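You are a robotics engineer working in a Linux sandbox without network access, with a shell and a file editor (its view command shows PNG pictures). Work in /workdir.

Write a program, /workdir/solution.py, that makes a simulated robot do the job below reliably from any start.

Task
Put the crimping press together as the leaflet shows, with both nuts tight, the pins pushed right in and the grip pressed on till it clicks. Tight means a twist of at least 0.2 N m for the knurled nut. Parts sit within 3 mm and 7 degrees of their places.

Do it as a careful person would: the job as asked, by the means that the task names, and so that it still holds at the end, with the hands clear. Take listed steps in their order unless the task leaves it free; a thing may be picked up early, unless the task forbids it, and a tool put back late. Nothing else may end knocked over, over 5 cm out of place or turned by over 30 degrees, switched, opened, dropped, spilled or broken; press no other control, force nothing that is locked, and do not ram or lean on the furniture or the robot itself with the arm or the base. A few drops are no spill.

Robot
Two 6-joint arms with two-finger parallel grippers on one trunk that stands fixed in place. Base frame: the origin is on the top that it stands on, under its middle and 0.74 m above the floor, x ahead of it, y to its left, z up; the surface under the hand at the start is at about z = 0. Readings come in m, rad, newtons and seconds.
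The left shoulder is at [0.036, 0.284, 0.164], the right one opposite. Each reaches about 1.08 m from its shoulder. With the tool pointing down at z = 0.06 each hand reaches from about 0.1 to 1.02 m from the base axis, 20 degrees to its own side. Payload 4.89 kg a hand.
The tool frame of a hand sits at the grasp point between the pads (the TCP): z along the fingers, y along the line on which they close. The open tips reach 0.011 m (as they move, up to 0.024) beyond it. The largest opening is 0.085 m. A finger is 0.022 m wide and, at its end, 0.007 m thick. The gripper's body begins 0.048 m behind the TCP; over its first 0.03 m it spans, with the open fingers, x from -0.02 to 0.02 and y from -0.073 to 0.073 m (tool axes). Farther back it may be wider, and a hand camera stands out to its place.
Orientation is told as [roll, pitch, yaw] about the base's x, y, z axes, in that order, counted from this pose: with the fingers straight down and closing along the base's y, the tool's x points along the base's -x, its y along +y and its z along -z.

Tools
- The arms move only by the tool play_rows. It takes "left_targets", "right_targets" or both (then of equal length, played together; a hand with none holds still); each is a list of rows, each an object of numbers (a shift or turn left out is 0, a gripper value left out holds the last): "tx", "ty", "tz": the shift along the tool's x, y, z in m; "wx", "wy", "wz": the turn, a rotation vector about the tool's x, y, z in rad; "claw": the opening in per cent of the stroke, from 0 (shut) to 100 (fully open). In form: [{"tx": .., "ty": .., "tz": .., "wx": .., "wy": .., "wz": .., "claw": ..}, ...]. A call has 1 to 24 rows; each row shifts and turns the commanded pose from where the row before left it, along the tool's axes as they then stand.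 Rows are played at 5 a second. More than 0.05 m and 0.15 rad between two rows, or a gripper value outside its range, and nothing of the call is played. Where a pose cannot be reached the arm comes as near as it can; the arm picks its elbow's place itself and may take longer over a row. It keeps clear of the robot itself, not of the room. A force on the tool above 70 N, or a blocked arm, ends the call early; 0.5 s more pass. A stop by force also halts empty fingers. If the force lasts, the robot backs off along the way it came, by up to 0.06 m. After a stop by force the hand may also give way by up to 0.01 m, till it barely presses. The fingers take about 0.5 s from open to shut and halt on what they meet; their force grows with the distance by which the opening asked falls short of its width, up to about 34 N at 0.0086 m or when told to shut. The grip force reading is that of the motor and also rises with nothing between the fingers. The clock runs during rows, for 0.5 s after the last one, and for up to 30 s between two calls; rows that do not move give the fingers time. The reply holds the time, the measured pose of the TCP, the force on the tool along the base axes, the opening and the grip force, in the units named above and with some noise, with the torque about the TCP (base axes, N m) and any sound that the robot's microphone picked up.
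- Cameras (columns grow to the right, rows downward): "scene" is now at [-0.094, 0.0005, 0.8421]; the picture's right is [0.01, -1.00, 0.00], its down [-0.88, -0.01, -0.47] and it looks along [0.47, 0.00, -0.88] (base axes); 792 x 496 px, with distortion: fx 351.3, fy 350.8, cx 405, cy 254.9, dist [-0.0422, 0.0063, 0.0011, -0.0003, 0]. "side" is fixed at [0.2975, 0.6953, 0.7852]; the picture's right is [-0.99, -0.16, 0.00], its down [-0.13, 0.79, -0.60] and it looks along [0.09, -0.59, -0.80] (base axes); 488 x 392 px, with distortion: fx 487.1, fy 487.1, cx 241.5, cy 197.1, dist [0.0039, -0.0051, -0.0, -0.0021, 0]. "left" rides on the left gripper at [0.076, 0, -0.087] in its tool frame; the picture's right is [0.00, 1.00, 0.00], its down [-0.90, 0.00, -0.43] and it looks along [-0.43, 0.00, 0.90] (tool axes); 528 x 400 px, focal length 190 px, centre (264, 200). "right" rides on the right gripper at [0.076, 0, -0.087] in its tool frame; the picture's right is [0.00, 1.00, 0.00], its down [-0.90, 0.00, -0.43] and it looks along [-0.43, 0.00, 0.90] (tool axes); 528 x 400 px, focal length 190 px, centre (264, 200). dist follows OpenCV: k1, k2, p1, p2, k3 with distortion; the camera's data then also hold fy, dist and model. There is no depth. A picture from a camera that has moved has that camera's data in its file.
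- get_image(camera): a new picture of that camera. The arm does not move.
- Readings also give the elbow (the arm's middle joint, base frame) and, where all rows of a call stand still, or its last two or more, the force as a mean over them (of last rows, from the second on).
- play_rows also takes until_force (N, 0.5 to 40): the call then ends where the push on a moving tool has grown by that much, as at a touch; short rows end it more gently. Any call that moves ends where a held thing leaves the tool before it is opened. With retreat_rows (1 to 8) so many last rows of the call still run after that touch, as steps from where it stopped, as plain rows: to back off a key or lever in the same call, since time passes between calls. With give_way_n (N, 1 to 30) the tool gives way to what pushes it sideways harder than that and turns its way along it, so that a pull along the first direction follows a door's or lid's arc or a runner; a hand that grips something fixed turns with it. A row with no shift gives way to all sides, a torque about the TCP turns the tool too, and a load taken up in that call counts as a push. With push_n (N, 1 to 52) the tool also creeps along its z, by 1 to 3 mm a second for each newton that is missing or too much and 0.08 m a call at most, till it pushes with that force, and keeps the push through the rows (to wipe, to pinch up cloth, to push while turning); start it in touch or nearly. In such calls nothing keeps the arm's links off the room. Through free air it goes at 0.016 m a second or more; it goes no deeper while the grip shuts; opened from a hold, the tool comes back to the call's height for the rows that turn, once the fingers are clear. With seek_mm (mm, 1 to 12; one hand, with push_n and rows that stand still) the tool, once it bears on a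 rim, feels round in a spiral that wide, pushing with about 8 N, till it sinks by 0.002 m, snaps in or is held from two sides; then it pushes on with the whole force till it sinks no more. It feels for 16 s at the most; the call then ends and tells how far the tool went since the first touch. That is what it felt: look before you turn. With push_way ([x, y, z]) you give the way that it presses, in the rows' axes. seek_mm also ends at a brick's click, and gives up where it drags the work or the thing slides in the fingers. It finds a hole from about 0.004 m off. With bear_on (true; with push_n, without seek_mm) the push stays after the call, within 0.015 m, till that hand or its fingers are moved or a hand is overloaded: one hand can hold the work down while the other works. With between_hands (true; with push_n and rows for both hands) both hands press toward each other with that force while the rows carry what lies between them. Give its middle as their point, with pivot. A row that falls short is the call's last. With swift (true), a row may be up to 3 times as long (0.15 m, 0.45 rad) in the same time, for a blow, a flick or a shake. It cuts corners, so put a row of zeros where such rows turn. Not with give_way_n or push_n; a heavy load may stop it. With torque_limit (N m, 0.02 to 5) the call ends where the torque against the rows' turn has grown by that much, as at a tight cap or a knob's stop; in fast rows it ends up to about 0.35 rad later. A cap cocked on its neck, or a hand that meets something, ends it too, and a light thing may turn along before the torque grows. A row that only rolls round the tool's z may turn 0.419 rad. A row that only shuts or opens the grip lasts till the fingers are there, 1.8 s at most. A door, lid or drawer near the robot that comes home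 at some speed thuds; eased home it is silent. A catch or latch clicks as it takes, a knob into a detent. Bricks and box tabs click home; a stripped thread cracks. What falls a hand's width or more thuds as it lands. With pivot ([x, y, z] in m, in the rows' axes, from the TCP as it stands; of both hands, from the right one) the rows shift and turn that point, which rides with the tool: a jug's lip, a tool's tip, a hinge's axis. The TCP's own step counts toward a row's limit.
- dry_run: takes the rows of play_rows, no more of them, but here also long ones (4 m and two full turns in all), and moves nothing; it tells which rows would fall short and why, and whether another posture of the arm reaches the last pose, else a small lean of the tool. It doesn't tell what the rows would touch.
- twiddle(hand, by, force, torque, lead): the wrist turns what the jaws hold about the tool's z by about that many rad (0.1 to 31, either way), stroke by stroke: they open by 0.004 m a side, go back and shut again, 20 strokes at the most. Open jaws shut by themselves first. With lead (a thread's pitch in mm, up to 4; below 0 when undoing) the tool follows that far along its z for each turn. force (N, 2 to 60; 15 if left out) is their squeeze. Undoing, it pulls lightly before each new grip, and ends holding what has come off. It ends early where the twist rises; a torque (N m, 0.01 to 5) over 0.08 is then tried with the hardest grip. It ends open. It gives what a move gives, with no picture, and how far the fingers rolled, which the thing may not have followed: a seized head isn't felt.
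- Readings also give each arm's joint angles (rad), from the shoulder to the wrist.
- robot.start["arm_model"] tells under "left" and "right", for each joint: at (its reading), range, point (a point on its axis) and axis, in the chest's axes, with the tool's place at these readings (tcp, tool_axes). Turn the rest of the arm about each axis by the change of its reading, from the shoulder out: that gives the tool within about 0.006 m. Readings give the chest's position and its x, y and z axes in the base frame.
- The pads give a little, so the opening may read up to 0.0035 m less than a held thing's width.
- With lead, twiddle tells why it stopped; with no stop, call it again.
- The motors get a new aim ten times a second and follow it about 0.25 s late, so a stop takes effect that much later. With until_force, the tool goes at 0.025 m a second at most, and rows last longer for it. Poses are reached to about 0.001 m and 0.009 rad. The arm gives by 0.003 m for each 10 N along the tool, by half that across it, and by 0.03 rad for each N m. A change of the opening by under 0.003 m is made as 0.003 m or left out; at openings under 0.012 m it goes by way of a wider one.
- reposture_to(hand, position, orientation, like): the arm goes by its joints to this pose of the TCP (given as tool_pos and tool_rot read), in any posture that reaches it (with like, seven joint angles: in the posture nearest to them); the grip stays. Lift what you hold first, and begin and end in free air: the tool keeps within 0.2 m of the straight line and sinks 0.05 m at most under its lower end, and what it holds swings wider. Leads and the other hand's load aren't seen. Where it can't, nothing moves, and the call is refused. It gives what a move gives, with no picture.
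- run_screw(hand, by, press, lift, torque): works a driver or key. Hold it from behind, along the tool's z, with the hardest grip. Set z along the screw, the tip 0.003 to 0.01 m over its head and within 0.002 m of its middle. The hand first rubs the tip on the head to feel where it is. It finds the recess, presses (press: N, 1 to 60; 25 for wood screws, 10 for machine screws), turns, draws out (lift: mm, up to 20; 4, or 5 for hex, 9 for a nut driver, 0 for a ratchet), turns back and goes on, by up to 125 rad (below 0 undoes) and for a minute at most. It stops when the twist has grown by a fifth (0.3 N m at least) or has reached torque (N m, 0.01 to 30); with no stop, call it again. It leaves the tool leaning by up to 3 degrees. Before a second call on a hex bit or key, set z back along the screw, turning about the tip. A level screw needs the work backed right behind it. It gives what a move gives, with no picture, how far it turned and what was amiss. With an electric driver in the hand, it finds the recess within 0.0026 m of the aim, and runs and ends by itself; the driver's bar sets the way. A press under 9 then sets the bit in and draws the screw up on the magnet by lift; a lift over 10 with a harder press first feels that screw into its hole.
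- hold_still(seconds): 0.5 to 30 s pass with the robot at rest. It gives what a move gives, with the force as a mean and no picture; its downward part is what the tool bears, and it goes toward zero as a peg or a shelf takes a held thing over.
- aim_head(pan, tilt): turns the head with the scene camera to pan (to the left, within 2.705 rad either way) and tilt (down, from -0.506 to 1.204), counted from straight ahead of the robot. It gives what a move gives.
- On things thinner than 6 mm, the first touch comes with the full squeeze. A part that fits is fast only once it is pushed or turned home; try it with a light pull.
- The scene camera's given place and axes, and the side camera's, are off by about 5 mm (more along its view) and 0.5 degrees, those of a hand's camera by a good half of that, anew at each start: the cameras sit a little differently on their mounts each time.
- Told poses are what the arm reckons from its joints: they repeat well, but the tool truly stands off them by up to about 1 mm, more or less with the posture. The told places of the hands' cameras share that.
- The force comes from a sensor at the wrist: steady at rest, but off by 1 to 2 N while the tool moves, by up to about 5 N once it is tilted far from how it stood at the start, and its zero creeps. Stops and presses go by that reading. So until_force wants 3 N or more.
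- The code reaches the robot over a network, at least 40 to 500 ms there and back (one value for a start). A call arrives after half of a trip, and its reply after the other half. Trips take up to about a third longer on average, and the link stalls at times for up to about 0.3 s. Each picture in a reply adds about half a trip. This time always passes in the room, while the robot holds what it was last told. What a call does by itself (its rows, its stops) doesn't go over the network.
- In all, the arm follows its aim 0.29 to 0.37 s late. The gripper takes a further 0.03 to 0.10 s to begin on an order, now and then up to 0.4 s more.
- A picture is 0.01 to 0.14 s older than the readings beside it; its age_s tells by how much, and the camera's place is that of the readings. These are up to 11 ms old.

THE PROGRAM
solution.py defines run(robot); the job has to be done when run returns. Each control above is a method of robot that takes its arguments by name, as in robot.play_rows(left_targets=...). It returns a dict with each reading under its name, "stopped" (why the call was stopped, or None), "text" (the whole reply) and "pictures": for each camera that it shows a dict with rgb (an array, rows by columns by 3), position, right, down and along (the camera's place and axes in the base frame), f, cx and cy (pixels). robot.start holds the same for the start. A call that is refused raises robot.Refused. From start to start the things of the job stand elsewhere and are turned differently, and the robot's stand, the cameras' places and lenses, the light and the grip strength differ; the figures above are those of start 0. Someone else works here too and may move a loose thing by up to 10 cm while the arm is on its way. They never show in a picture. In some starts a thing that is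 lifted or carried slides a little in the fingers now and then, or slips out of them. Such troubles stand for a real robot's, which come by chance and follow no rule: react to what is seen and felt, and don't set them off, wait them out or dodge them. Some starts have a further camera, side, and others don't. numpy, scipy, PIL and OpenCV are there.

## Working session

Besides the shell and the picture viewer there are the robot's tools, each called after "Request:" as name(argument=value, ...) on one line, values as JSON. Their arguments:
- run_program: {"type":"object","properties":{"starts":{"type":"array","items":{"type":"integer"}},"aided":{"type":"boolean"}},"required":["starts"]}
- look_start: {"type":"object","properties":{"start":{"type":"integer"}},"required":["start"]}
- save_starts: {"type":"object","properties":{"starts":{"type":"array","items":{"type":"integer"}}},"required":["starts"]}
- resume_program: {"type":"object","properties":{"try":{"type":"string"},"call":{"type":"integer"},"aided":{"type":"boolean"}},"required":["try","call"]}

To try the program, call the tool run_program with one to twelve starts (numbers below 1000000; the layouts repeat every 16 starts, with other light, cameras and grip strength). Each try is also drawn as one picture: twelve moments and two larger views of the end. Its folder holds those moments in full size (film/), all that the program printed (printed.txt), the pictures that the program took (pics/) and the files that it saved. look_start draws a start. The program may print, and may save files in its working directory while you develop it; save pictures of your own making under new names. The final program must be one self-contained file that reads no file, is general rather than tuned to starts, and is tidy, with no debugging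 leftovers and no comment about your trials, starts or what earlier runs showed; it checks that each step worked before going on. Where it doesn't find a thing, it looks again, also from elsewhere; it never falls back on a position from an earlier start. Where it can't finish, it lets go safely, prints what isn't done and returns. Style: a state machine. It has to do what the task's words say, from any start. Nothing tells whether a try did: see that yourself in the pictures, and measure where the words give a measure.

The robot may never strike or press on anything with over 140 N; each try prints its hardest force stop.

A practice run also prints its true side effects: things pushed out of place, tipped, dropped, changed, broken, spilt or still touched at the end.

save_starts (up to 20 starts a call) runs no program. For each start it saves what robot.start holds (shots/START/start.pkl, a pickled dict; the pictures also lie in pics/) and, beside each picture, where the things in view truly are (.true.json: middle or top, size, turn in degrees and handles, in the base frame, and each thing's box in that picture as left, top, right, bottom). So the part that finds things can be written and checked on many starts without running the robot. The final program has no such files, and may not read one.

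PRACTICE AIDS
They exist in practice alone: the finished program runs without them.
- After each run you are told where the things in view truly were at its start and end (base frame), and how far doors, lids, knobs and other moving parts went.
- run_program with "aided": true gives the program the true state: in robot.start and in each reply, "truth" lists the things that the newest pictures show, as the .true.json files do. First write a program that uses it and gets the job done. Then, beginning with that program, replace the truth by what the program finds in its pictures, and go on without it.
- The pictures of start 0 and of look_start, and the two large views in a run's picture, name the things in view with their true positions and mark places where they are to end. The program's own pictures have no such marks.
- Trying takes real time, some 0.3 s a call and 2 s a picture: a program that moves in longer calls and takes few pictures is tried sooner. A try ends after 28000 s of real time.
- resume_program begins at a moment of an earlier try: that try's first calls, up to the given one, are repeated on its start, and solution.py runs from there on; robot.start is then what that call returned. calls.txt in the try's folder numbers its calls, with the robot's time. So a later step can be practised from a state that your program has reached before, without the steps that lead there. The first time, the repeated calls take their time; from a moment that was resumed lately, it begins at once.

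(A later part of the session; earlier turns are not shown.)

View /workdir/tmp/a.png

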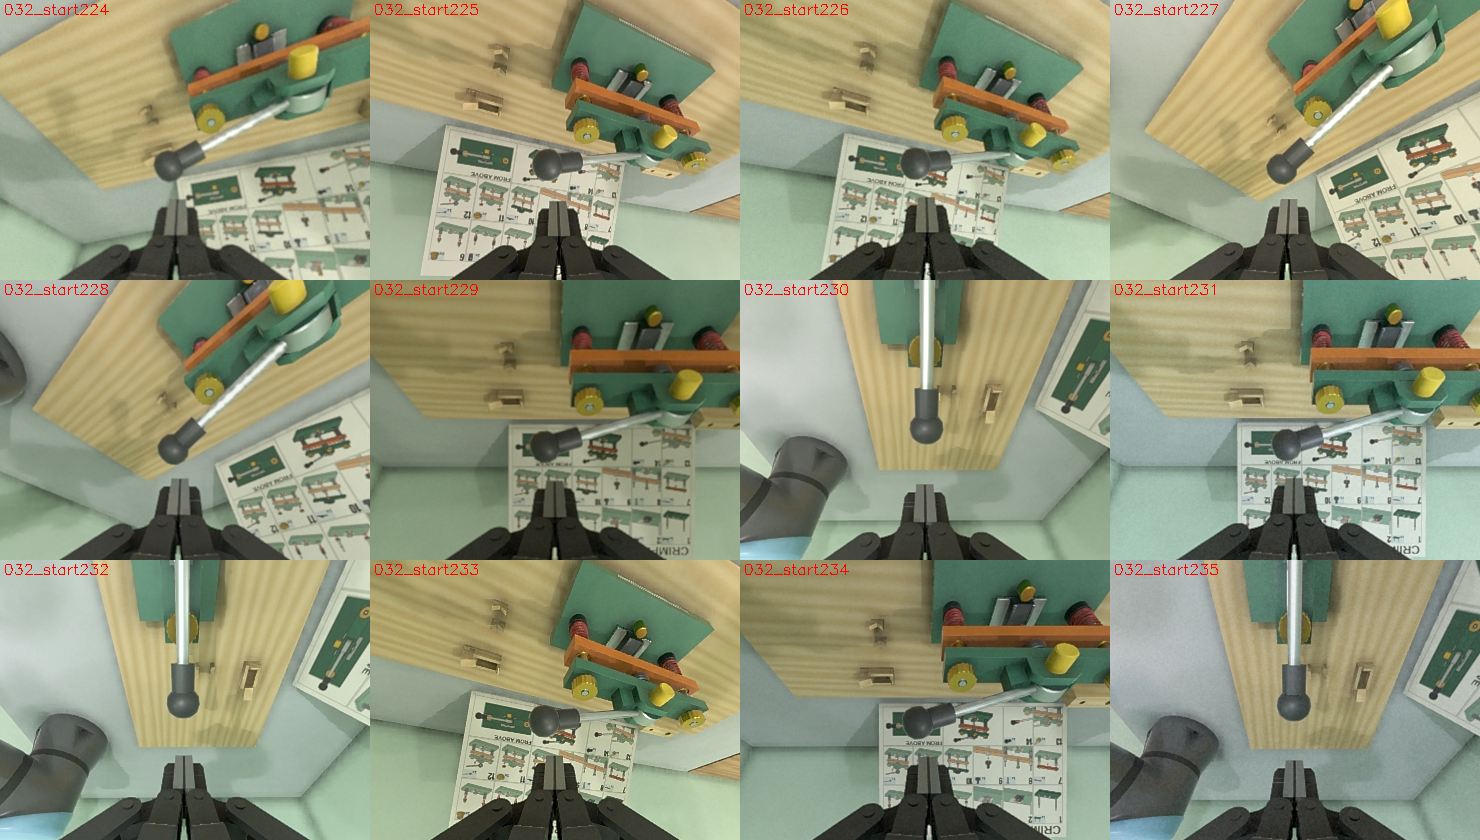

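```bash
cd /workdir && cat src/80_job.py
```

```text
# ---------------------------------------------------------------- the job, as a state machine

PATIENCE, SURVEYS, TRIES = 14, 4, 3
GLANCES = [(0.0, 1.1), (0.4, 1.0), (-0.4, 1.0), (0.0, 0.8)]


class State(enum.Enum):
    (FIND_BASE, SURVEY, CHOOSE, APPROACH, PICK, ALIGN, INSERT, RELEASE, CHECK, SECURE,
     RECOVER, SLIPPED, BACK_OUT, REPLAN, SEARCH, FINISH, DONE) = range(17)


class Job:
    """Each state is a method that does its part and names the next state."""

    def __init__(self, robot):
        self.rig = Rig(robot)
        self.world = self.rig.world = World(np.eye(4), [arm.linkage.foot for arm in self.rig.arms])
        self.planner = Planner(self.rig)
        self.watch = Watch(self.rig, self.planner)
        self.todo, self.rounds, self.base_is_known = list(LEAFLET), 0, False
        self.arm = self.rig.arms[0]
        self.thing = self.step = self.grasp = self.delivery = self.fitting = self.spot = None
        self.is_released = self.is_secured = False
        self.setbacks = self.surveys = self.tries = 0

    def run(self, state=State.FIND_BASE):
        while state is not State.DONE and self.setbacks < PATIENCE + 12:
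            try:
                state = getattr(self, state.name.lower())()
            except (Trouble, ValueError) as trouble:
                print(f'{state.name}: {trouble}')
                self.setbacks += 1
                state = State.RECOVER
        print('not done: ' + ', '.join(step.kind.name for step in self.todo) if self.todo else 'the press is assembled')

    # ------------------------------------------------------------ finding

    def find_base(self):
        shot = self.rig.robot.start['pictures']['scene']
        if self.setbacks:
            pan, tilt = GLANCES[self.setbacks - 1]
            self.rig.call('aim_head', pan=pan, tilt=tilt)
            shot = self.rig.call('get_image', camera='scene')['pictures']['scene']
        frame = find_base(shot)
        if frame is None:
            raise Trouble('the base of the press is not in sight')
        self.world.frame = frame
        return State.SURVEY

    def survey(self):
        self.rounds, self.surveys = self.rounds + 1, self.surveys + self.base_is_known
        for arm in self.rig.arms:
            if arm.opening < STROKE - 3:
                arm.park()
                arm.set_opening(STROKE)
        pictures = self.watch.survey(self.rounds - 1)
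        if not self.base_is_known:
            frame = calibrate(self.world.frame, pictures)
            if frame is None:
                raise Trouble('the base of the press is not where it seemed to be')
            self.world.frame, self.base_is_known = frame, True
        self.watch.update(pictures)
        note('survey', self.world.frame[:3, 3], 'lacks', [k.name for k in KINDS if self.world.lacks(k)])
        return State.CHOOSE

    def search(self):
        """Look round the spot where a part was last known."""
        self.setbacks += 1
        arm = min(self.rig.arms, key=lambda arm: np.linalg.norm(arm.linkage.foot - self.spot) - 100 * (arm is self.arm))
        marks = self.spot * (1, 1, 0) + lattice(20, 40, 40, 0)
        marks[:, 2] = self.world.ground(marks) + 15
        self.watch.update(self.watch.look_round(arm, marks, 3, ranges=(220, 280)))
        note('search', self.spot, 'lacks', [k.name for k in KINDS if self.world.lacks(k)])
        return State.CHOOSE

    # ------------------------------------------------------------ one step of the leaflet

    def choose(self):
        if not self.todo or self.setbacks > PATIENCE:
            return State.FINISH
        step, self.is_released, self.is_secured, self.tries = self.todo[0], False, False, 0
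        things = sorted(self.world.loose([step.kind]), key=lambda t: distance(t.pose, self.world.frame @ step.place))
        if self.world.lacks(step.kind) and self.surveys < (1 if things else SURVEYS):
            return State.SURVEY
        if not things:
            print(f'the {step.kind.name} is not to be found')
            return State.FINISH
        for self.thing, self.step, ceiling in self.planner.options(things, step, far=self.setbacks > 0):
            self.grasp = self.planner.grasp(self.thing, self.step, ceiling=ceiling)
            if self.grasp:
                self.arm, self.delivery = self.grasp.arm, self.grasp.delivery
                return State.APPROACH
        self.rig.lift_bars()
        self.spot = self.thing.centre
        print(f'there is no way to take the {step.kind.name} as it seems to lie')
        self.world.forget(self.thing)
        return State.SEARCH

    def approach(self):
        """Go over the part and see just how it lies; from two sides unless it plainly lies flat."""
        arm, thing = self.arm, self.thing
        hover, pictures = self.grasp.pick @ shift(z=-BACK_OFF), []
        arm.other.park()
        if thing.way_out is not None:
            arm.travel(hover, self.grasp.opening)
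            return State.PICK
        if not thing.flat or thing.kind is PIVOT_PIN or self.setbacks:
            pictures += self.watch.look_at(arm, thing.marks, [(hover @ CAMERA)[:3, 3]], skip=[thing], near=hover)
        arm.travel(hover, self.grasp.opening, rest=2)
        pictures.append(self.watch.look(arm))
        guess = self.watch.refit(thing, pictures)
        note('refit', len(pictures), round(guess.evidence), round(guess.share, 2), guess.centre - thing.centre, round(angle(guess.pose[:3, 2], thing.pose[:3, 2]) / DEG, 1), guess.flat)
        if guess.share < (thing.kind.sure if self.setbacks else thing.kind.plain):
            print(f'the {thing.kind.name} is not where it was')
            self.spot = thing.centre
            if self.setbacks:
                self.world.forget(thing)
            return State.SEARCH
        change = guess.pose @ inverse(thing.pose)
        if thing.kind.round:
            change = pose(guess.centre) @ swing(thing.pose[:3, 2], guess.pose[:3, 2]) @ pose(-thing.centre)
        thing.pose, thing.flat = change @ thing.pose, thing.flat and guess.flat
        grasp = self.grasp._replace(pick=change @ self.grasp.pick)
        if twist(change, np.eye(4)) > 4 * DEG or not self.planner.pick_cost(thing, grasp.hold, grasp.pick):
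            grasp = twist(change, np.eye(4)) < 45 * DEG and self.planner.grasp(thing, self.step, [arm])
            if not grasp:
                self.setbacks += 1
                return State.CHOOSE
        self.grasp, self.delivery = grasp, grasp.delivery
        if distance(arm.aim, grasp.pick @ shift(z=-BACK_OFF)) > 12 or twist(arm.aim, grasp.pick) > 4 * DEG:
            arm.travel(grasp.pick @ shift(z=-BACK_OFF), grasp.opening)
        return State.PICK

    def pick(self):
        arm, thing, hold, pick = self.arm, self.thing, self.grasp.hold, self.grasp.pick
        arm.move(pick @ shift(z=-BACK_OFF + 14), opening=self.grasp.opening)
        if arm.feel(pick, 4.0, 5.0) > 2:
            raise Trouble(f'the fingers met something over the {thing.kind.name}')
        arm.set_opening(0)
        note('grip', round(arm.opening, 1), hold.width, off(pick, arm.pose), arm.read('wrist_force'), arm.read('grasp_force'))
        if abs(arm.opening - hold.width) > 2.5:
            raise Trouble(f'the fingers missed the {thing.kind.name}')
        seen = inverse(arm.pose) @ pick
        arm.take(thing, shift(seen[0, 3], 0, seen[2, 3]) @ turn(turn_of(seen) * Y) @ inverse(hold.tool))
        self.world.things.remove(thing)
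        if arm.feel(pose(35 * Z if thing.way_out is None else thing.way_out) @ arm.aim, 20.0, 5.0) > 5:
            self.world.things.append(arm.let_go())
            raise Trouble(f'the {thing.kind.name} does not come free')
        return State.ALIGN

    def align(self):
        """Carry the part to the start of its way, and measure how it stands to the press."""
        arm, step, frame = self.arm, self.step, self.world.frame
        arm.travel(shift(z=4) @ Fitting(arm, step, frame, self.delivery).start, rest=2)
        if not isinstance(step, Rest):
            frame, held_at = self.watch.measure_hold(arm, self.tries > 0 or not self.thing.flat)
            has_slid = distance(held_at, arm.held_at) > 3.5 or twist(held_at, arm.held_at) > 4 * DEG
            arm.held_at = held_at
            if has_slid:
                print(f'the {step.kind.name} has slid in the fingers')
                delivery = self.planner.delivery(arm, step, arm.hold)
                if not delivery:
                    return State.REPLAN
                self.delivery = delivery
        fitting = Fitting(arm, step, frame, self.delivery._replace(place=frame @ inverse(self.world.frame) @ self.delivery.place))
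        if twist(arm.aim, fitting.start) > 2 * DEG:
            arm.travel(fitting.start, rest=1)
        else:
            arm.move(fitting.start, rest=1)
        self.fitting, self.spot = fitting, (fitting.goal @ arm.held_at)[:3, 3]
        return State.INSERT

    def insert(self):
        self.rig.heard = ''
        self.fitting.put()
        self.is_secured = not self.step.slack
        self.spot = (self.fitting.goal @ self.arm.held_at)[:3, 3]
        return State.RELEASE

    def release(self):
        """Open the fingers and draw the hand back; the part is taken to be in its place till it is looked at."""
        arm, thing = self.arm, self.arm.let_go()
        thing.pose, thing.flat, thing.way_out = self.delivery.place, True, None
        self.fitting, self.is_released = None, self.step is self.todo[0]
        self.world.things += [thing] * (not isinstance(self.step, Rest))
        arm.set_opening(arm.held_width + LET_GO)
        arm.move(arm.aim @ shift(z=-WITHDRAW), 12, rest=2)
        return State.CHECK if self.is_released else State.SEARCH

    def check(self):
        """See whether the part is in its place; from more sides where the first look leaves a doubt."""
        thing, step, arm = self.thing, self.step, self.arm
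        pictures = [self.watch.look(arm)]
        allowed = 4.0 + step.slack * (not self.is_secured)
        short, share = self.watch.check(thing, step, pictures)
        if share < thing.kind.sure or short > allowed or self.setbacks and not self.is_secured:
            pictures += self.watch.look_round(arm, thing.marks, 2, skip=[thing])
            short, share = self.watch.check(thing, step, pictures)
        if share < thing.kind.sure * (0.3 if self.is_secured else 1):
            print(f'the {step.kind.name} is not in its place')
            self.world.things.remove(thing)
            self.is_released = False
            if step.kind is LEVER:
                Finder(self.world, pictures[1:]).search_lever(ALOFT)
            return State.SEARCH if self.world.lacks(step.kind) else State.CHOOSE
        if short > allowed or not (self.is_secured or step.drop or step.slack):
            print(f'the {step.kind.name} has to be put in anew')
            way = self.world.frame[:3, :3] @ step.way
            thing.pose = pose(-short * way) @ thing.pose
            thing.way_out = (short - step.run - HOVER * (step.kind is not DIE)) * way
            self.setbacks += 1
            return State.CHOOSE
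        if step.slack and not self.is_secured:
            return State.SECURE
        print(f'the {step.kind.name} is in')
        thing.fitted = True
        self.rig.lift_bars()
        self.todo.pop(0)
        self.setbacks = self.surveys = 0
        return State.CHOOSE

    def secure(self):
        if self.step.kind is NUT:
            screw_down(self.arm, self.spot)
        else:
            press_on(self.arm, self.spot, self.world.frame[:3, :3] @ self.step.way)
        self.is_secured = True
        self.arm.move(self.arm.aim @ shift(z=-WITHDRAW), 12, rest=2)
        return State.CHECK

    # ------------------------------------------------------------ when something goes wrong

    def recover(self):
        """Sort out what the hand holds after a trouble, and get it clear."""
        arm = self.arm
        if not self.base_is_known:
            return State.FIND_BASE if self.setbacks <= len(GLANCES) else State.FINISH
        if self.setbacks > PATIENCE + 8:
            return State.FINISH
        if arm.has_slipped:
            return State.SLIPPED
        if arm.held:
            return State.BACK_OUT if self.fitting else State.REPLAN
        if self.grasp and arm.opening < self.grasp.opening:
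            arm.set_opening(self.grasp.opening)
        for each in self.rig.arms:
            each.come_clear()
        if self.is_released and not self.thing.fitted:
            return State.CHECK
        if self.grasp is None or self.thing.fitted:
            return State.CHOOSE
        if self.setbacks > 2:
            arm.barred.append(self.grasp.pick)
        self.spot = self.thing.centre
        return State.SEARCH

    def slipped(self):
        """The part has left the fingers, or is barely held.  Over its place it may have fallen into it."""
        arm = self.arm
        self.rig.call('hold_still', seconds=1.0)
        last, place = (apply(T, arm.held.shape.middle) for T in (arm.pose @ arm.held_at, self.delivery.place))
        if self.fitting or np.linalg.norm((last - place)[:2]) < 25 and arm.opening < 2.5:
            self.spot = self.spot if self.fitting else self.delivery.place[:3, 3]
            return State.RELEASE
        if arm.opening > 2.5:
            arm.held_width = arm.opening
            return State.REPLAN
        arm.let_go()
        arm.set_opening(self.grasp.opening)
        self.spot = last
        return State.SEARCH

    def back_out(self):
        if not self.fitting.back_out():
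            return State.RELEASE
        self.fitting, self.tries = None, self.tries + 1
        return State.ALIGN if self.tries < TRIES else State.REPLAN

    def replan(self):
        """Find another way to bring the held part to its place, else set it down."""
        arm, step = self.arm, self.todo[0]
        self.tries += 1
        arm.barred += [self.delivery.place @ inverse(arm.held_at)] * (self.tries > 1)
        self.thing.pose = arm.pose @ arm.held_at
        for step in [step] * (self.tries < TRIES) + self.planner.rests(self.thing, step):
            delivery = self.planner.delivery(arm, step, arm.hold)
            if delivery:
                self.step, self.delivery = step, delivery
                return State.ALIGN
        self.rig.lift_bars()
        self.step, self.tries = self.todo[0], 0
        raise Trouble(f'there is no place for the {self.thing.kind.name}')

    def finish(self):
        """Put down what is still held, and take the hands away."""
        for arm in self.rig.arms:
            if arm.held:
                arm.let_go()
                arm.feel(shift(z=-250) @ arm.aim, 4.0, 5.0)
                arm.set_opening(arm.opening + LET_GO)
                arm.move(arm.aim @ shift(z=-WITHDRAW), 12)
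        for arm in self.rig.arms if self.base_is_known else ():
            arm.come_clear()
            arm.park()
        return State.DONE


def run(robot):
    Job(robot).run()
```

```bash
cd /workdir && grep -n "grip" runs/031_start320/notes.txt | head -40; echo; cat runs/031_start320/printed.txt | tail -30; cat dev/e14.py; ls runs/031_start320/pics | tail -30
```

```text
4:  [37 94s] grip 23.9 24 <[ 0.06 -0.47  0.03] [ 1  2 -3]> [-0.2  0.4  0.6] 38.0
15:  [63 162s] grip 23.9 24 <[-0.13 -0.22  0.64] [-5  2  0]> [-0.1  0.5  1.1] 38.1
28:  [81 195s] grip 13.6 14 <[0.15 0.11 0.34] [ 0  3 -1]> [-0.3  0.3  0.5] 37.9
41:  [97 230s] grip 23.7 24 <[-0.38  0.24 -0.07] [-4  5  3]> [-0.9  0.2  0.9] 37.8
55:  [114 263s] grip 23.9 24 <[-0.55 -0.31  0.99] [0 1 2]> [-0.7  0.9  1. ] 37.6
69:  [131 296s] grip 21.2 21.0 <[-0.2   0.49  0.12] [-1  6 -4]> [-0.7  0.2  0.6] 38.3
84:  [151 335s] grip 0.0 21.0 <[-0.4  -0.08  0.22] [ 8 -5 -6]> [ 0.   0.2 -0.5] 28.0
90:  [168 385s] grip 22.1 21.0 <[ 0.02  0.46 -0.13] [ 0  3 -5]> [-0.2  0.2 -0.1] 37.7
104:  [186 418s] grip 18.9 19.0 <[ 0.03 -0.39 -0.19] [-4  2  0]> [-0.7  0.   0.4] 38.0
119:  [204 450s] grip 18.9 19.0 <[-0.31  0.54  0.15] [-5  5  1]> [-0.5  0.2  0.9] 37.4
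133:  [224 488s] grip 29.9 30 <[0.41 0.28 0.44] [ 3 -2  4]> [-0.1  0.2  0.2] 38.4
152:  [312 669s] grip 11.5 12 <[-0.38  0.49  0.11] [-1 -1  4]> [-0.4  0.   0.1] 37.9
157:  [332 726s] grip 17.7 18 <[-0.21 -0.51 -0.15] [ 0 -1 -2]> [ 0.6  3.6 -1.6] 37.8
169:  [349 759s] grip 11.5 12 <[-0.25  0.12  0.3 ] [-2 -3  0]> [-0.5  0.1 -0.5] 38.5
184:  [368 799s] grip 30.8 30.8 <[0.35 0.14 0.29] [-3  0  4]> [-0.5  0.7  0.1] 37.6
197:  [388 837s] grip 26.0 25.8 <[-0.46  0.26 -0.06] [ 0 -1 -4]> [-0.4  1.2 -0.3] 37.5
224:  [440 968s] grip 26.0 25.8 <[-0.05 -0.51 -0.23] [-4  0 -4]> [-0.4  0.3 -0.5] 37.6
248:  [489 1084s] grip 8.7 9 <[-0.48 -0.75  0.39] [ 0 -1 -2]> [-1.   0.5 -0.5] 38.1
265:  [520 1187s] grip 8.7 9 <[ 0.1   0.01 -0.15] [ 2  2 -9]> [-0.3  0.7  0.8] 38.2
278:  [548 1248s] grip 8.7 9 <[0.97 0.1  0.34] [-1 -2 -1]> [-1.9 -1.4  2.2] 38.2
283:  [568 1317s] grip 14.0 14 <[ 0.22 -0.47 -0.03] [6 2 0]> [-0.7  0.7  0.7] 37.6
297:  [589 1362s] grip 17.9 18 <[-0.02 -0.93  0.01] [ 3  0 -3]> [-0.5  0.1 -0.5] 37.8
310:  [603 1392s] == grip  right cost 4.8 hold 0.0 lean 8->10 short 0.0 [ 399. -234.   21.]
312:  [608 1404s] grip 17.7 18 <[-0.73 -0.81  0.23] [ 1  1 -2]> [-0.9  0.8 -0.3] 38.0
313:DROP grip 7 7 [320. -83. 222.]
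316:ALIGN: the grip slipped from the fingers
323:the grip is not in its place
325:  [629 1441s] == grip  right cost 5.1 hold 0.0 lean 8->10 short 0.0 [ 368. -160.   21.]
327:PICK: the fingers met something over the grip
329:  [644 1475s] == grip  right cost 5.5 hold 1.0 lean 8->10 short 0.0 [ 367. -159.   22.]
331:  [653 1497s] grip 26.9 25.6 <[ 0.57 -0.16  0.72] [-2  3 -6]> [-0.5  1.1 -0.1] 37.7
339:INSERT: the grip stopped 3.2 mm short of its place
344:the grip has slid in the fingers
355:INSERT: the grip stopped 3.9 mm short of its place
372:the grip is not in its place
374:  [706 1631s] == grip  right cost 21.0 hold 9.0 lean 43->32 short 0.0 [ 356. -117.   20.]
376:PICK: the fingers met something over the grip
378:  [721 1685s] == grip  left cost 19.1 hold 5.6 lean 43->32 short 0.0 [ 356. -117.   21.]
380:PICK: the fingers met something over the grip
382:  [739 1746s] == grip  right cost 15.6 hold 6.4 lean 24->10 short 0.0 [ 355. -117.   21.]

[43] the anvil die has slid in the fingers
[151] PICK: the fingers missed the return spring
[207] DROP guide bush 11 11 [320. -41. 196.]
[210] TRUE [([320, -41, 94], 0), ([320, 111, 94], 0)]
[211] ALIGN: the guide bush slipped from the fingers
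[355] the thrust cap has slid in the fingers
[394] the knurled nut has slid in the fingers
[492] DROP cam lever 9 11 [320. -13. 226.]
[495] TRUE [([387, -106, 15], 91)]
[496] ALIGN: the cam lever slipped from the fingers
[505] the cam lever is not in its place
[505] there is no way to take the cam lever as it seems to lie
[611] DROP grip 7 7 [320. -83. 222.]
[614] TRUE []
[615] ALIGN: the grip slipped from the fingers
[623] the grip is not in its place
[636] PICK: the fingers met something over the grip
[662] INSERT: the grip stopped 3.2 mm short of its place
[668] the grip has slid in the fingers
[679] INSERT: the grip stopped 3.9 mm short of its place
[699] the grip is not in its place
[712] PICK: the fingers met something over the grip
[729] PICK: the fingers met something over the grip
[746] PICK: the fingers met something over the grip
[761] PICK: the fingers met something over the grip
[772] not done: grip
[772] clock 1845.0 real 3710 cpu 460
# stress test: let parts go at random moments of the carry
DROP = {k: 0.1 for k in KINDS}; DROP.update({LEVER: 1.0, PIVOT_PIN: 0.25, GRIP: 0.25})
_align, _dropped, _rng = Job.align, set(), None
def _truth(job, name):
    tr = getattr(job.rig, 'truth', None)
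    return [(np.round(1000 * np.array(t['centre'])).astype(int).tolist(), t.get('tilt')) for t in (tr['things'] if isinstance(tr, dict) else tr or []) if t['name'] == name]
def align(self):
    global _rng
    if _rng is None: _rng = np.random.default_rng(int(self.rig.robot.start['pictures']['scene']['rgb'].sum()) + SEED)
    arm, key = self.arm, len(self.todo)
    if key not in _dropped:
        _dropped.add(key)
        if _rng.random() < DROP[self.step.kind]:
            poses = arm.route(arm.aim, shift(z=4) @ Fitting(arm, self.step, self.world.frame, self.delivery).start, arm.opening, True)
            if poses:
                k = int(_rng.integers(3, len(poses) + 2)); head, tail = poses[:max(k - 2, 0)], (poses + poses[-1:] * 2)[max(k - 2, 0):k + 1]
                if head: arm.follow(head)
                arm.play(tail, arm.held_width + 8)
                print('DROP', self.step.kind.name, k, len(poses), arm.pose[:3, 3].round())
                self.rig.call('get_image', camera='scene'); note('TRUE', _truth(self, self.step.kind.name))
                self.rig.call('hold_still', seconds=2); self.rig.call('get_image', camera='scene'); print('TRUE', _truth(self, self.step.kind.name))
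                arm.set_opening(0)
    return _align(self)
Job.align = align
SEED = 7
781_left.json
781_left.png
783_left.json
783_left.png
791_right.json
791_right.png
793_right.json
793_right.png
797_right.json
797_right.png
800_right.json
800_right.png
802_right.json
802_right.png
808_right.json
808_right.png
810_right.json
810_right.png
812_right.json
812_right.png
815_left.json
815_left.png
817_left.json
817_left.png
824_right.json
824_right.png
826_right.json
826_right.png
830_right.json
830_right.png
```

```bash
cd /workdir && cat tmp/j5.py; cat tmp/c1.py; ls runs/031_start320/pics | grep png | awk -F_ '$1>640' | tr '\n' ' '; sed -n 310,340p runs/031_start320/notes.txt
```

```text
exec(open('/workdir/dev/lib.py').read())
rs=[r for r in recs(sys.argv[1]) if int(sys.argv[2])<=r.call<=int(sys.argv[3])]; ims=[]; name=sys.argv[4]
for r in rs[-12:]:
    tr=r.l['truth']; tr=tr['things'] if isinstance(tr,dict) else tr or []
    t=[t for t in tr if t['name']==name]
    if not t: continue
    c=1000*np.array(t[0]['centre']); items=[(th.shape,th.pose) for th in r.world.things if th.kind.name==name]
    if r.held: items.append((KINDS[r.held[0]].shape,r.l['tool']@r.held[1]))
    ims.append(show(r.picture,c,k=float(sys.argv[5]) if len(sys.argv)>5 else 3,w=300,h=260,items=items,label=f"{r.call} {r.state} {c.round()} {t[0]['tilt']}"))
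ims+=[0*ims[0]]*(-len(ims)%6)
cv2.imwrite('tmp/a.png',np.vstack([np.hstack(ims[i:i+6]) for i in range(0,len(ims),6)]))
import sys; sys.path.insert(0,'dev')
from lib import *
L=calls(sys.argv[1]); a,b=int(sys.argv[2]),int(sys.argv[3])
for c in L:
    if a<=c[0]<=b:
        t=[l for l in c[3].split('\n') if not l.startswith(('chest','head',sys.argv[4] if len(sys.argv)>4 else 'zz'))]
        print(c[0],c[1],c[2],round(c[4],1),'|',' | '.join(t)[:900])
645_right.png 647_left.png 657_right.png 659_right.png 666_scene.png 668_scene.png 673_right.png 675_right.png 677_right.png 679_right.png 681_right.png 683_right.png 686_right.png 688_right.png 694_right.png 696_right.png 698_right.png 701_right.png 704_right.png 711_right.png 720_right.png 722_left.png 738_right.png 740_left.png 751_right.png 753_right.png 755_right.png 757_right.png 759_right.png 762_right.png 764_right.png 767_right.png 773_right.png 775_right.png 778_right.png 781_left.png 783_left.png 791_right.png 793_right.png 797_right.png 800_right.png 802_right.png 808_right.png 810_right.png 812_right.png 815_left.png 817_left.png 824_right.png 826_right.png 830_right.png   [603 1392s] == grip  right cost 4.8 hold 0.0 lean 8->10 short 0.0 [ 399. -234.   21.]
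  [605 1398s] refit 1 140 0.85 [-0.04  1.03 -0.24] 0.8 True
  [608 1404s] grip 17.7 18 <[-0.73 -0.81  0.23] [ 1  1 -2]> [-0.9  0.8 -0.3] 38.0
DROP grip 7 7 [320. -83. 222.]
  [612 1409s] TRUE []
TRUE []
ALIGN: the grip slipped from the fingers
  [619 1419s] frame 0.3 [0.53 0.5  0.17] [-0.01  0.48 -1.38]
  [619 1419s] check [ 4.79  0.03 -1.35] [ 6.46  0.04 -2.36]
  [623 1426s] frame 0.3 [0.53 0.5  0.17] [-0.01  0.48 -1.38]
  [623 1426s] frame 0.33 [0.62 0.96 0.47] [-0.09 -0.7   1.58]
  [623 1426s] frame 0.32 [-0.09  0.15 -0.13] [ 0.38  0.01 -0.27]
  [623 1426s] check [-51.09  -0.11  -0.48] [-50.69  -0.11  12.78]
the grip is not in its place
  [629 1441s] search [319.93 -54.23 187.37] lacks []
  [629 1441s] == grip  right cost 5.1 hold 0.0 lean 8->10 short 0.0 [ 368. -160.   21.]
  [634 1456s] refit 2 182 0.59 [-0.77  0.32  0.68] 0.5 True
PICK: the fingers met something over the grip
  [644 1475s] search [ 367.24 -159.28   21.89] lacks []
  [644 1475s] == grip  right cost 5.5 hold 1.0 lean 8->10 short 0.0 [ 367. -159.   22.]
  [649 1490s] refit 2 201 0.71 [-1.27  0.18  0.1 ] 7.5 True
  [653 1497s] grip 26.9 25.6 <[ 0.57 -0.16  0.72] [-2  3 -6]> [-0.5  1.1 -0.1] 37.7
  [656 1502s] frame 0.23 [0.17 0.93 0.5 ] [ 0.01 -0.41  0.78]
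  [656 1502s] in hand 118 148 0.56 0.68 drift 5.5 <[14.79  0.17  4.56] [   3 -477    3]>
  [658 1505s] advance 24 left 23.35 <[ 0.09 -0.46  0.5 ] [ 2  1 -2]> [-0.5  0.1 -0.8] [-0.02 -0.09  0.01]
  [659 1507s] advance 17 left 17.04 <[-0.05 -0.36 -0.3 ] [-7  3  4]> [-0.4  0.6 -1.2] [-0.12 -0.06  0.02]
  [660 1508s] advance 7 left 7.04 <[-0.   -0.55 -0.  ] [-7  1  5]> [-0.7  0.8 -0.9] [-0.14 -0.11  0.06]
  [661 1510s] advance -2.4 left 6.32 <[-0.06 -0.65 -0.36] [-7  1  5]> [-0.5  0.2 -0.7] [-0.1  -0.07  0.02]
  [662 1511s] advance -3.3599999999999994 left 6.23 <[-0.07 -0.65 -0.4 ] [-7  6  4]> [-0.3  0.1 -0.2] [-0.1  -0.05  0.02]
INSERT: the grip stopped 3.2 mm short of its place
  [665 1514s] frame 0.25 [0.3  0.81 0.43] [ 0.01 -0.2   0.39]
```

```bash
cd /workdir && cat src/20_kit.py src/25_steps.py
```

```text
# ---------------------------------------------------------------- the kit
# Press frame: origin on the table under the middle between the posts, x away from the robot, y to its left.

BOARD_TOP, BASE_TOP, SHOULDER, STUD_TOP = 9.0, 33.0, 125.0, 156.0
POST_Y, DIE_PIN_X = 76.0, -26.0
LEVER_RISE = 20 * DEG
SIDES = (1, -1)


def rail(side, inner, lead_in, zs):
    outline = [(-18, 28), (18, 28), (18, inner), (-15, inner), (-18, inner + lead_in)]
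    return slab([(x, side * y) for x, y in outline], 2, zs)


POSTS = Shape([box((18, 25), (-28, 28), (BASE_TOP, 41.6))]
              + [rail(s, 12.6, 2.2, (38.5, 41.6)) for s in SIDES]
              + [rail(s, 18.6, 2.2, (BASE_TOP, 38.5)) for s in SIDES]
              + [rod(7, BASE_TOP, SHOULDER, shift(y=s * POST_Y)) for s in SIDES]
              + [rod(3.9, SHOULDER, STUD_TOP, shift(y=s * POST_Y)) for s in SIDES], spacing=3.0)
BASE = Shape([box((-58, 42), (-100, 100), (BOARD_TOP, BASE_TOP))] + POSTS.pieces,
             [(np.array([DIE_PIN_X, 0, BASE_TOP]), Z, 4.2)], spacing=3.0)
BOARD = Shape([box((-110, 180), (-380, 380), (0, BOARD_TOP))], spacing=8.0)
HOLDERS = Shape([box((129, 157), (160, 250), (BOARD_TOP, 55)),
                 box((104, 126), (-203, -164), (BOARD_TOP, 26)), box((108, 122), (-168, -164), (26, 33)),
                 slab([(-202, BOARD_TOP), (-222, BOARD_TOP), (-222, 36), (-202, 29)], 0, (108, 122)),
                 box((20, 24), (-184, -166), (BOARD_TOP, 23)), box((48, 52), (-184, -166), (BOARD_TOP, 23))])
ROOM = Shape([slab([(202, 0), (352, 266), (362, 266), (410, 0)], 1, (-212, 212)),
              box((405, 500), (-750, 1200), (0, 1500)), box((-700, 500), (-750, -645), (0, 1500))], spacing=100.0)
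TABLE = Shape([box((-700, 500), (-750, 1200), (-50, 0))], spacing=100.0)

Site = namedtuple('Site', 'centre closing width depths cost')
Site.__doc__ = 'A place to grip a part; the finger tips reach past its centre by one of the depths.'


class Kind:
    """One sort of part.  Round ones are turned about their z axis, which is up in the leaflet.

    It looks the same after half a turn about one of the flips; after one of the lookalikes it is easily mistaken.
    """

    def __init__(self, name, colour, shape, sites, lies_on, round_=True, flips=(), count=1, homes=(), lookalikes=()):
        self.name, self.colour, self.shape, self.sites = name, colour, shape, sites
        self.round, self.count, self.homes = round_, count, homes
        self.symmetries = [np.eye(4)] + [pose(shape.middle) @ turn(np.pi * a) @ pose(-shape.middle) for a in flips]
        bulk = pose(max(shape.bounds, key=lambda ends: np.prod(ends[1] - ends[0])).mean(0))
        self.lookalikes = list(lookalikes) + [bulk @ turn(np.pi * X) @ inverse(bulk)] * (round_ and not flips)
        self.sure, self.plain = (0.05, 0.15) if colour == 'steel' else (0.12, 0.25)
        self.leeway = 21 if colour == 'steel' else 15 if shape.radius > 26 else 8
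        self.downs = [self.resting_side(side) for side in lies_on]
        self.rest = self.downs[0][0]

    def resting_side(self, side):
        """The way down when the part lies on that side, and the turn after which it looks the same again."""
        faces = ConvexHull(self.shape.corners - self.shape.middle).equations
        down = max(faces[faces[:, :3] @ side > 0.9], key=lambda face: face[3])[:3]
        if self.round and abs(down[2]) > 0.99:
            return down, 0
        return down, np.pi if any(S[:3, :3] @ down @ down > 0.9 for S in self.symmetries[1:]) or (
            self.round and len(self.symmetries) > 1) else 2 * np.pi


def band(z, radius, depths, cost=0.0):
    return Site(z * Z, Y, 2 * radius, depths, cost)


def bore(radius, *heights):
    """Rims of a bore along z; the first height is that of a face that looks up."""
    return [(z * Z, s * Z, radius) for z, s in zip(heights, SIDES)]


def ball(radius, z):
    return lathe([(radius * np.cos(a), z + radius * np.sin(a)) for a in np.linspace(-0.9, np.pi / 2, 10)], sides=24)


def head_shape():
    cheek = [(-21, 14), (21, 14), (21, 32.5), (13, 40), (-13, 40), (-21, 32.5)]
    return Shape([box((-15.4, 15.4), (-92, 92), (0, 14)), box((-7.4, 7.4), (16.5, 21), (14, 32)),
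                  slab([(-16.7, 14), (-37, 14), (-37, 39.3), (-16.7, 32)], 0, (-7.4, 7.4))]
                 + [slab(cheek, 0, (s * 7.4, s * 15.4)) for s in SIDES],
                 [(np.array([0, s * POST_Y, z]), n, 4.3) for s in SIDES for z, n in ((14, Z), (0, -Z))]
                 + [(np.array([s * 15.4, 0, 27.2]), s * X, 4.5) for s in SIDES])


DIE = Kind('anvil die', 'dark', Shape([box((-18, 18), (-18, 18), (0, 5)), box((-18, 18), (-12, 12), (5, 22))]),
           [Site(16 * Z, Y, 24, (5.5, 4), 0), Site(12 * Z, X, 36, (6, 3), 2)], [-Z, Z, X, Y], False, [Z])
DIE_PIN = Kind('die pin', 'brass', Shape([rod(4, 0, 14), rod(7, 14, 32)], spacing=1.5), [band(25, 7, (6, 4)), band(29, 7, (4,), 3)],
               [X, Z, -Z], homes=[shift(143, 180, 41)])
SEAT = Kind('spring seat', 'dark', Shape([rod(12, 0, 12)], bore(7.1, 12, 0), 1.5),
            [band(6, 12, (4.2, 2.5, 7))], [-Z, X], flips=[X], count=2)
SPRING = Kind('return spring', 'red', Shape([rod(10.3, 0.7, 39.3)], bore(7.7, 39.3, 0.7)),
              [band(32, 10.5, (6, 3)), band(8, 10.5, (6, 3), 1), band(20, 10.5, (7,), 1)], [-Z, X], flips=[X], count=2)
BUSH = Kind('guide bush', 'brass', Shape([rod(13, 0, 4), lathe([(9.5, 4), (9.5, 18.5), (8.3, 20)])], bore(7.1, 20, 0), 1.5),
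            [band(13, 9.5, (7.2, 4)), band(2, 13, (6, 3), 3)], [-Z, Z, X], count=2)
RAM = Kind('ram plate', 'red',
           Shape([box((-15, 15), (-92, 92), (0, 16))],
                 [(np.array([0, s * POST_Y, z]), n, 9.7 if s else 6.1) for s in (-1, 0, 1) for z, n in ((16, Z), (0, -Z))]),
           [Site(np.array([0, y, 8]), X, 30, (6, 3), abs(y) / 15) for y in (0, 15, -15, 35, -35)]
           + [Site(8 * Z, Z, 16, (6,), 3)], [-Z, X], False, [X, Y, Z])
PUNCH = Kind('crimping punch', 'steel',
             Shape([lathe([(2.3, 0), (5.9, 8), (5.9, 40)]), lathe([(9, 40), (9, 49), (8, 50)])], spacing=1.5),
             [band(45, 9, (4, 6.5)), band(24, 6, (4, 7), 3)], [-Z, Z, X])
CAP = Kind('thrust cap', 'dark', Shape([rod(12.8, 0, 12), rod(6, 12, 31)], [(0 * Z, -Z, 9.3)], 1.5),
           [band(23, 6, (9, 5)), band(6, 12.8, (4.2, 2.5, 8), 1)], [-Z, Z, X])
HEAD = Kind('press head', 'green', head_shape(),
            [Site(np.array([0, y, 24]), X, 30.8, (14, 8), abs(y) / 8) for y in (0, 8, -8)]
            + [Site(np.array([0, y, 7]), X, 30.8, (5,), 4) for y in (35, -35)]
            + [Site(np.array([0, -8, 26]), Y, 58, (9,), 3), Site(20 * Z, Z, 40, (6,), 4)],
            [-Z, X, -X], False)
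NUT = Kind('knurled nut', 'brass', Shape([rod(8, 0, 4), rod(12.8, 4, 15)], bore(4.1, 15, 0), 1.5),
           [band(9, 12.9, (5.5, 3, 8)), band(6.5, 12.9, (3,), 4)], [-Z, Z, X], count=2)
LEVER = Kind('cam lever', 'steel',
             Shape([rod(16, -7, 7, swing(Z, X)), rod(4.5, 15, 115, swing(Z, -Y))],
                   [(np.array([s * 7, 1.05, -2.85]), s * X, 4.3) for s in SIDES]),
             [Site(-y * Y, X, 9, (5, 3), abs(y - 52) / 20) for y in (52, 62, 75)]
             + [Site(z * Z, X, 14, (4,), 3) for z in (10, 0)] + [Site(-y * Y, Z, 9, (3.5,), 4) for y in (52, 62, 75)]
             + [Site(-60 * Y, unit(X + s * Z), 9, (3,), 4) for s in SIDES], [X, -X, -Z, Z], False,
             homes=[shift(115, -185, 29) @ turn(-LEVER_RISE * X)], lookalikes=[turn(a * DEG * Y) for a in range(30, 180, 30)])
PIVOT_PIN = Kind('pivot pin', 'brass', Shape([lathe([(1.8, 0), (3.3, 1.3), (4, 3.5), (4, 36)]), rod(9, 36, 52)], spacing=1.5),
                 [band(45, 9, (5, 3, 7)), band(48, 9, (5, 3), 0.5), band(22, 4, (4,), 5)], [X, Z],
                 homes=[shift(56, -175, 25) @ swing(Z, -X), shift(49.7, -175, 35.9) @ turn(-110 * DEG * Y)])
GRIP = Kind('grip', 'dark', Shape([rod(8.8, 0, 21), ball(12.7, 29.5)], [(0 * Z, -Z, 4.7)], 1.5),
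            [band(9, 9, (5, 3)), band(29.5, 12.8, (6, 9), 1)], [-Z, X])
KINDS = (DIE, DIE_PIN, SEAT, SPRING, BUSH, RAM, PUNCH, CAP, HEAD, NUT, LEVER, PIVOT_PIN, GRIP)
SEARCH_ORDER = ([RAM], [HEAD], [SPRING], [BUSH, NUT, DIE_PIN, PIVOT_PIN], [DIE, SEAT, CAP, GRIP], [LEVER], [PUNCH])


# ---------------------------------------------------------------- the leaflet

def lean_of(T):
    """The angle between the fingers and straight down."""
    return np.arccos(np.clip(-T[..., 2, 2], -1, 1))


def variants(kind, T, step=15):
    """The poses in which a part looks just as it does in T."""
    spins = np.arange(0, 360, step) if kind.round else [0]
    return np.array([T @ S @ turn(a * DEG * Z) for S in kind.symmetries for a in spins])


class Step:
    """A part's place in the press frame, the way in which it goes there, and over how long a run.

    It meets a rim at the start of the run, and at the further distances `rims` from its place.  It may be
    let go `drop` short of its place, and held with the tool up to `lean` off the vertical.  One with `slack`
    bears that far short of its place, and is screwed or clicked home afterwards.
    """

    slant = 0.0

    def __init__(self, kind, place, run, rims=(), way=-Z, drop=0.0, lean=100 * DEG, push=6.0, slack=0.0):
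        self.kind, self.place, self.run, self.way, self.entries = kind, place, run, way, (run, *rims)
        self.drop, self.lean, self.push, self.slack = drop, lean, push, slack

    def tilt_of(self, T):
        """How far a part in that pose has to be tipped for this step."""
        return np.arccos(np.clip((variants(self.kind, T)[:, 2, :3] @ self.place[2, :3]).max(), -1, 1))

    def places(self, frame, tool):
        """The poses in which the part may be let go, when the tool has that pose in the part's frame."""
        return variants(self.kind, frame @ self.place)


class Rest(Step):
    """Setting a part down on one of its sides, in order to take it anew.  It may be let go aslant, to tip on to that side."""

    def __init__(self, kind, spot, down):
        super().__init__(kind, swing(down, -Z) @ pose(-kind.shape.middle), 15, drop=6, lean=62 * DEG)
        self.spot, self.is_upright = spot, kind.round and abs(down[2]) > 0.99
        self.is_steady = not self.is_upright or kind not in (PUNCH, DIE_PIN, PIVOT_PIN)
        is_on_rim = kind is LEVER and abs(down[0]) < 0.5
        self.slant = 0.0 if is_on_rim else 35 * DEG

    def aslant(self, place, tool):
        """The place, tipped so that the tool leans less, and standing on the ground."""
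        fingers = (place @ tool)[:3, 2]
        tipped = [turn(a * unit(cross(fingers, 1e-6 * X - Z))) @ place for a in np.arange(0, self.slant + 16 * DEG, 5 * DEG)]
        heights = [-apply(T, self.kind.shape.corners)[:, 2].min() for T in tipped]
        k = max(0, min(np.argmax(heights) - 3, round(angle(fingers, -Z) / (5 * DEG)) - 6))
        return shift(z=heights[k]) @ tipped[k]

    def places(self, frame, tool):
        level = variants(self.kind, self.place, 360 if self.is_upright else 15)
        tipped = [self.aslant(place, tool) for place in level[lean_of(level @ tool) < self.lean + self.slant]]
        return np.reshape([frame @ self.spot @ turn(yaw * DEG * Z) @ T for T in tipped for yaw in range(0, 360, 30)], (-1, 4, 4))


def on_posts(kind, z, **more):
    return [Step(kind, shift(0, s * POST_Y, z), STUD_TOP - z, [SHOULDER - z], **more) for s in SIDES]


PIVOT_Z = 152.2
LEVER_PLACE = shift(z=PIVOT_Z + 3) @ turn(-LEVER_RISE * X)
LEAFLET = [Step(DIE, shift(z=BASE_TOP), 39, way=X, lean=25 * DEG, push=7),
           Step(DIE_PIN, shift(DIE_PIN_X, 0, 19), 14, push=20),
           *on_posts(SEAT, 33, drop=62),
           *on_posts(SPRING, 45, drop=45),
           *on_posts(BUSH, 85, drop=10),
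           Step(RAM, shift(z=89), STUD_TOP - 89, [SHOULDER - 89, 16], lean=15 * DEG),
           Step(PUNCH, shift(z=64.5), 40, drop=12),
           Step(CAP, shift(z=107.5), 7),
           Step(HEAD, shift(z=SHOULDER), STUD_TOP - SHOULDER, lean=15 * DEG),
           *on_posts(NUT, 139, slack=7.5),
           Step(LEVER, LEVER_PLACE, 24, drop=8, push=4),
           Step(PIVOT_PIN, shift(20.6, 0, PIVOT_Z) @ swing(Z, -X), 36, way=X, push=7),
           Step(GRIP, LEVER_PLACE @ shift(y=-94.5) @ swing(Z, -Y), 21, way=LEVER_PLACE[:3, 1], slack=3)]
# Places from which a fallen part can be taken better: the die pin's holder, and that block's top with the lever's rod over its end.
SHELVES = [Step(DIE_PIN, DIE_PIN.homes[0], 14, drop=6),
           *(Step(LEVER, shift(143, 205, 63.4) @ turn(yaw * Z) @ turn(5 * DEG * X) @ swing(down, -Z), 10, drop=3, push=3)
             for down, yaw in ((X, np.pi), (-X, 0)))]
```

```bash
cd /workdir && python3 - <<'E'
import cv2,numpy as np
d='runs/031_start320/pics/'
fs=['701_right','704_right','711_right','720_right','722_left','764_right','767_right','778_right','797_right']
ims=[]
for f in fs:
    im=cv2.imread(d+f+'.png'); cv2.putText(im,f,(5,15),0,0.5,(0,0,255),1); ims.append(im)
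cv2.imwrite('tmp/a.png',np.vstack([np.hstack(ims[i:i+3]) for i in range(0,9,3)]))
E
```

```text
(no output)
```

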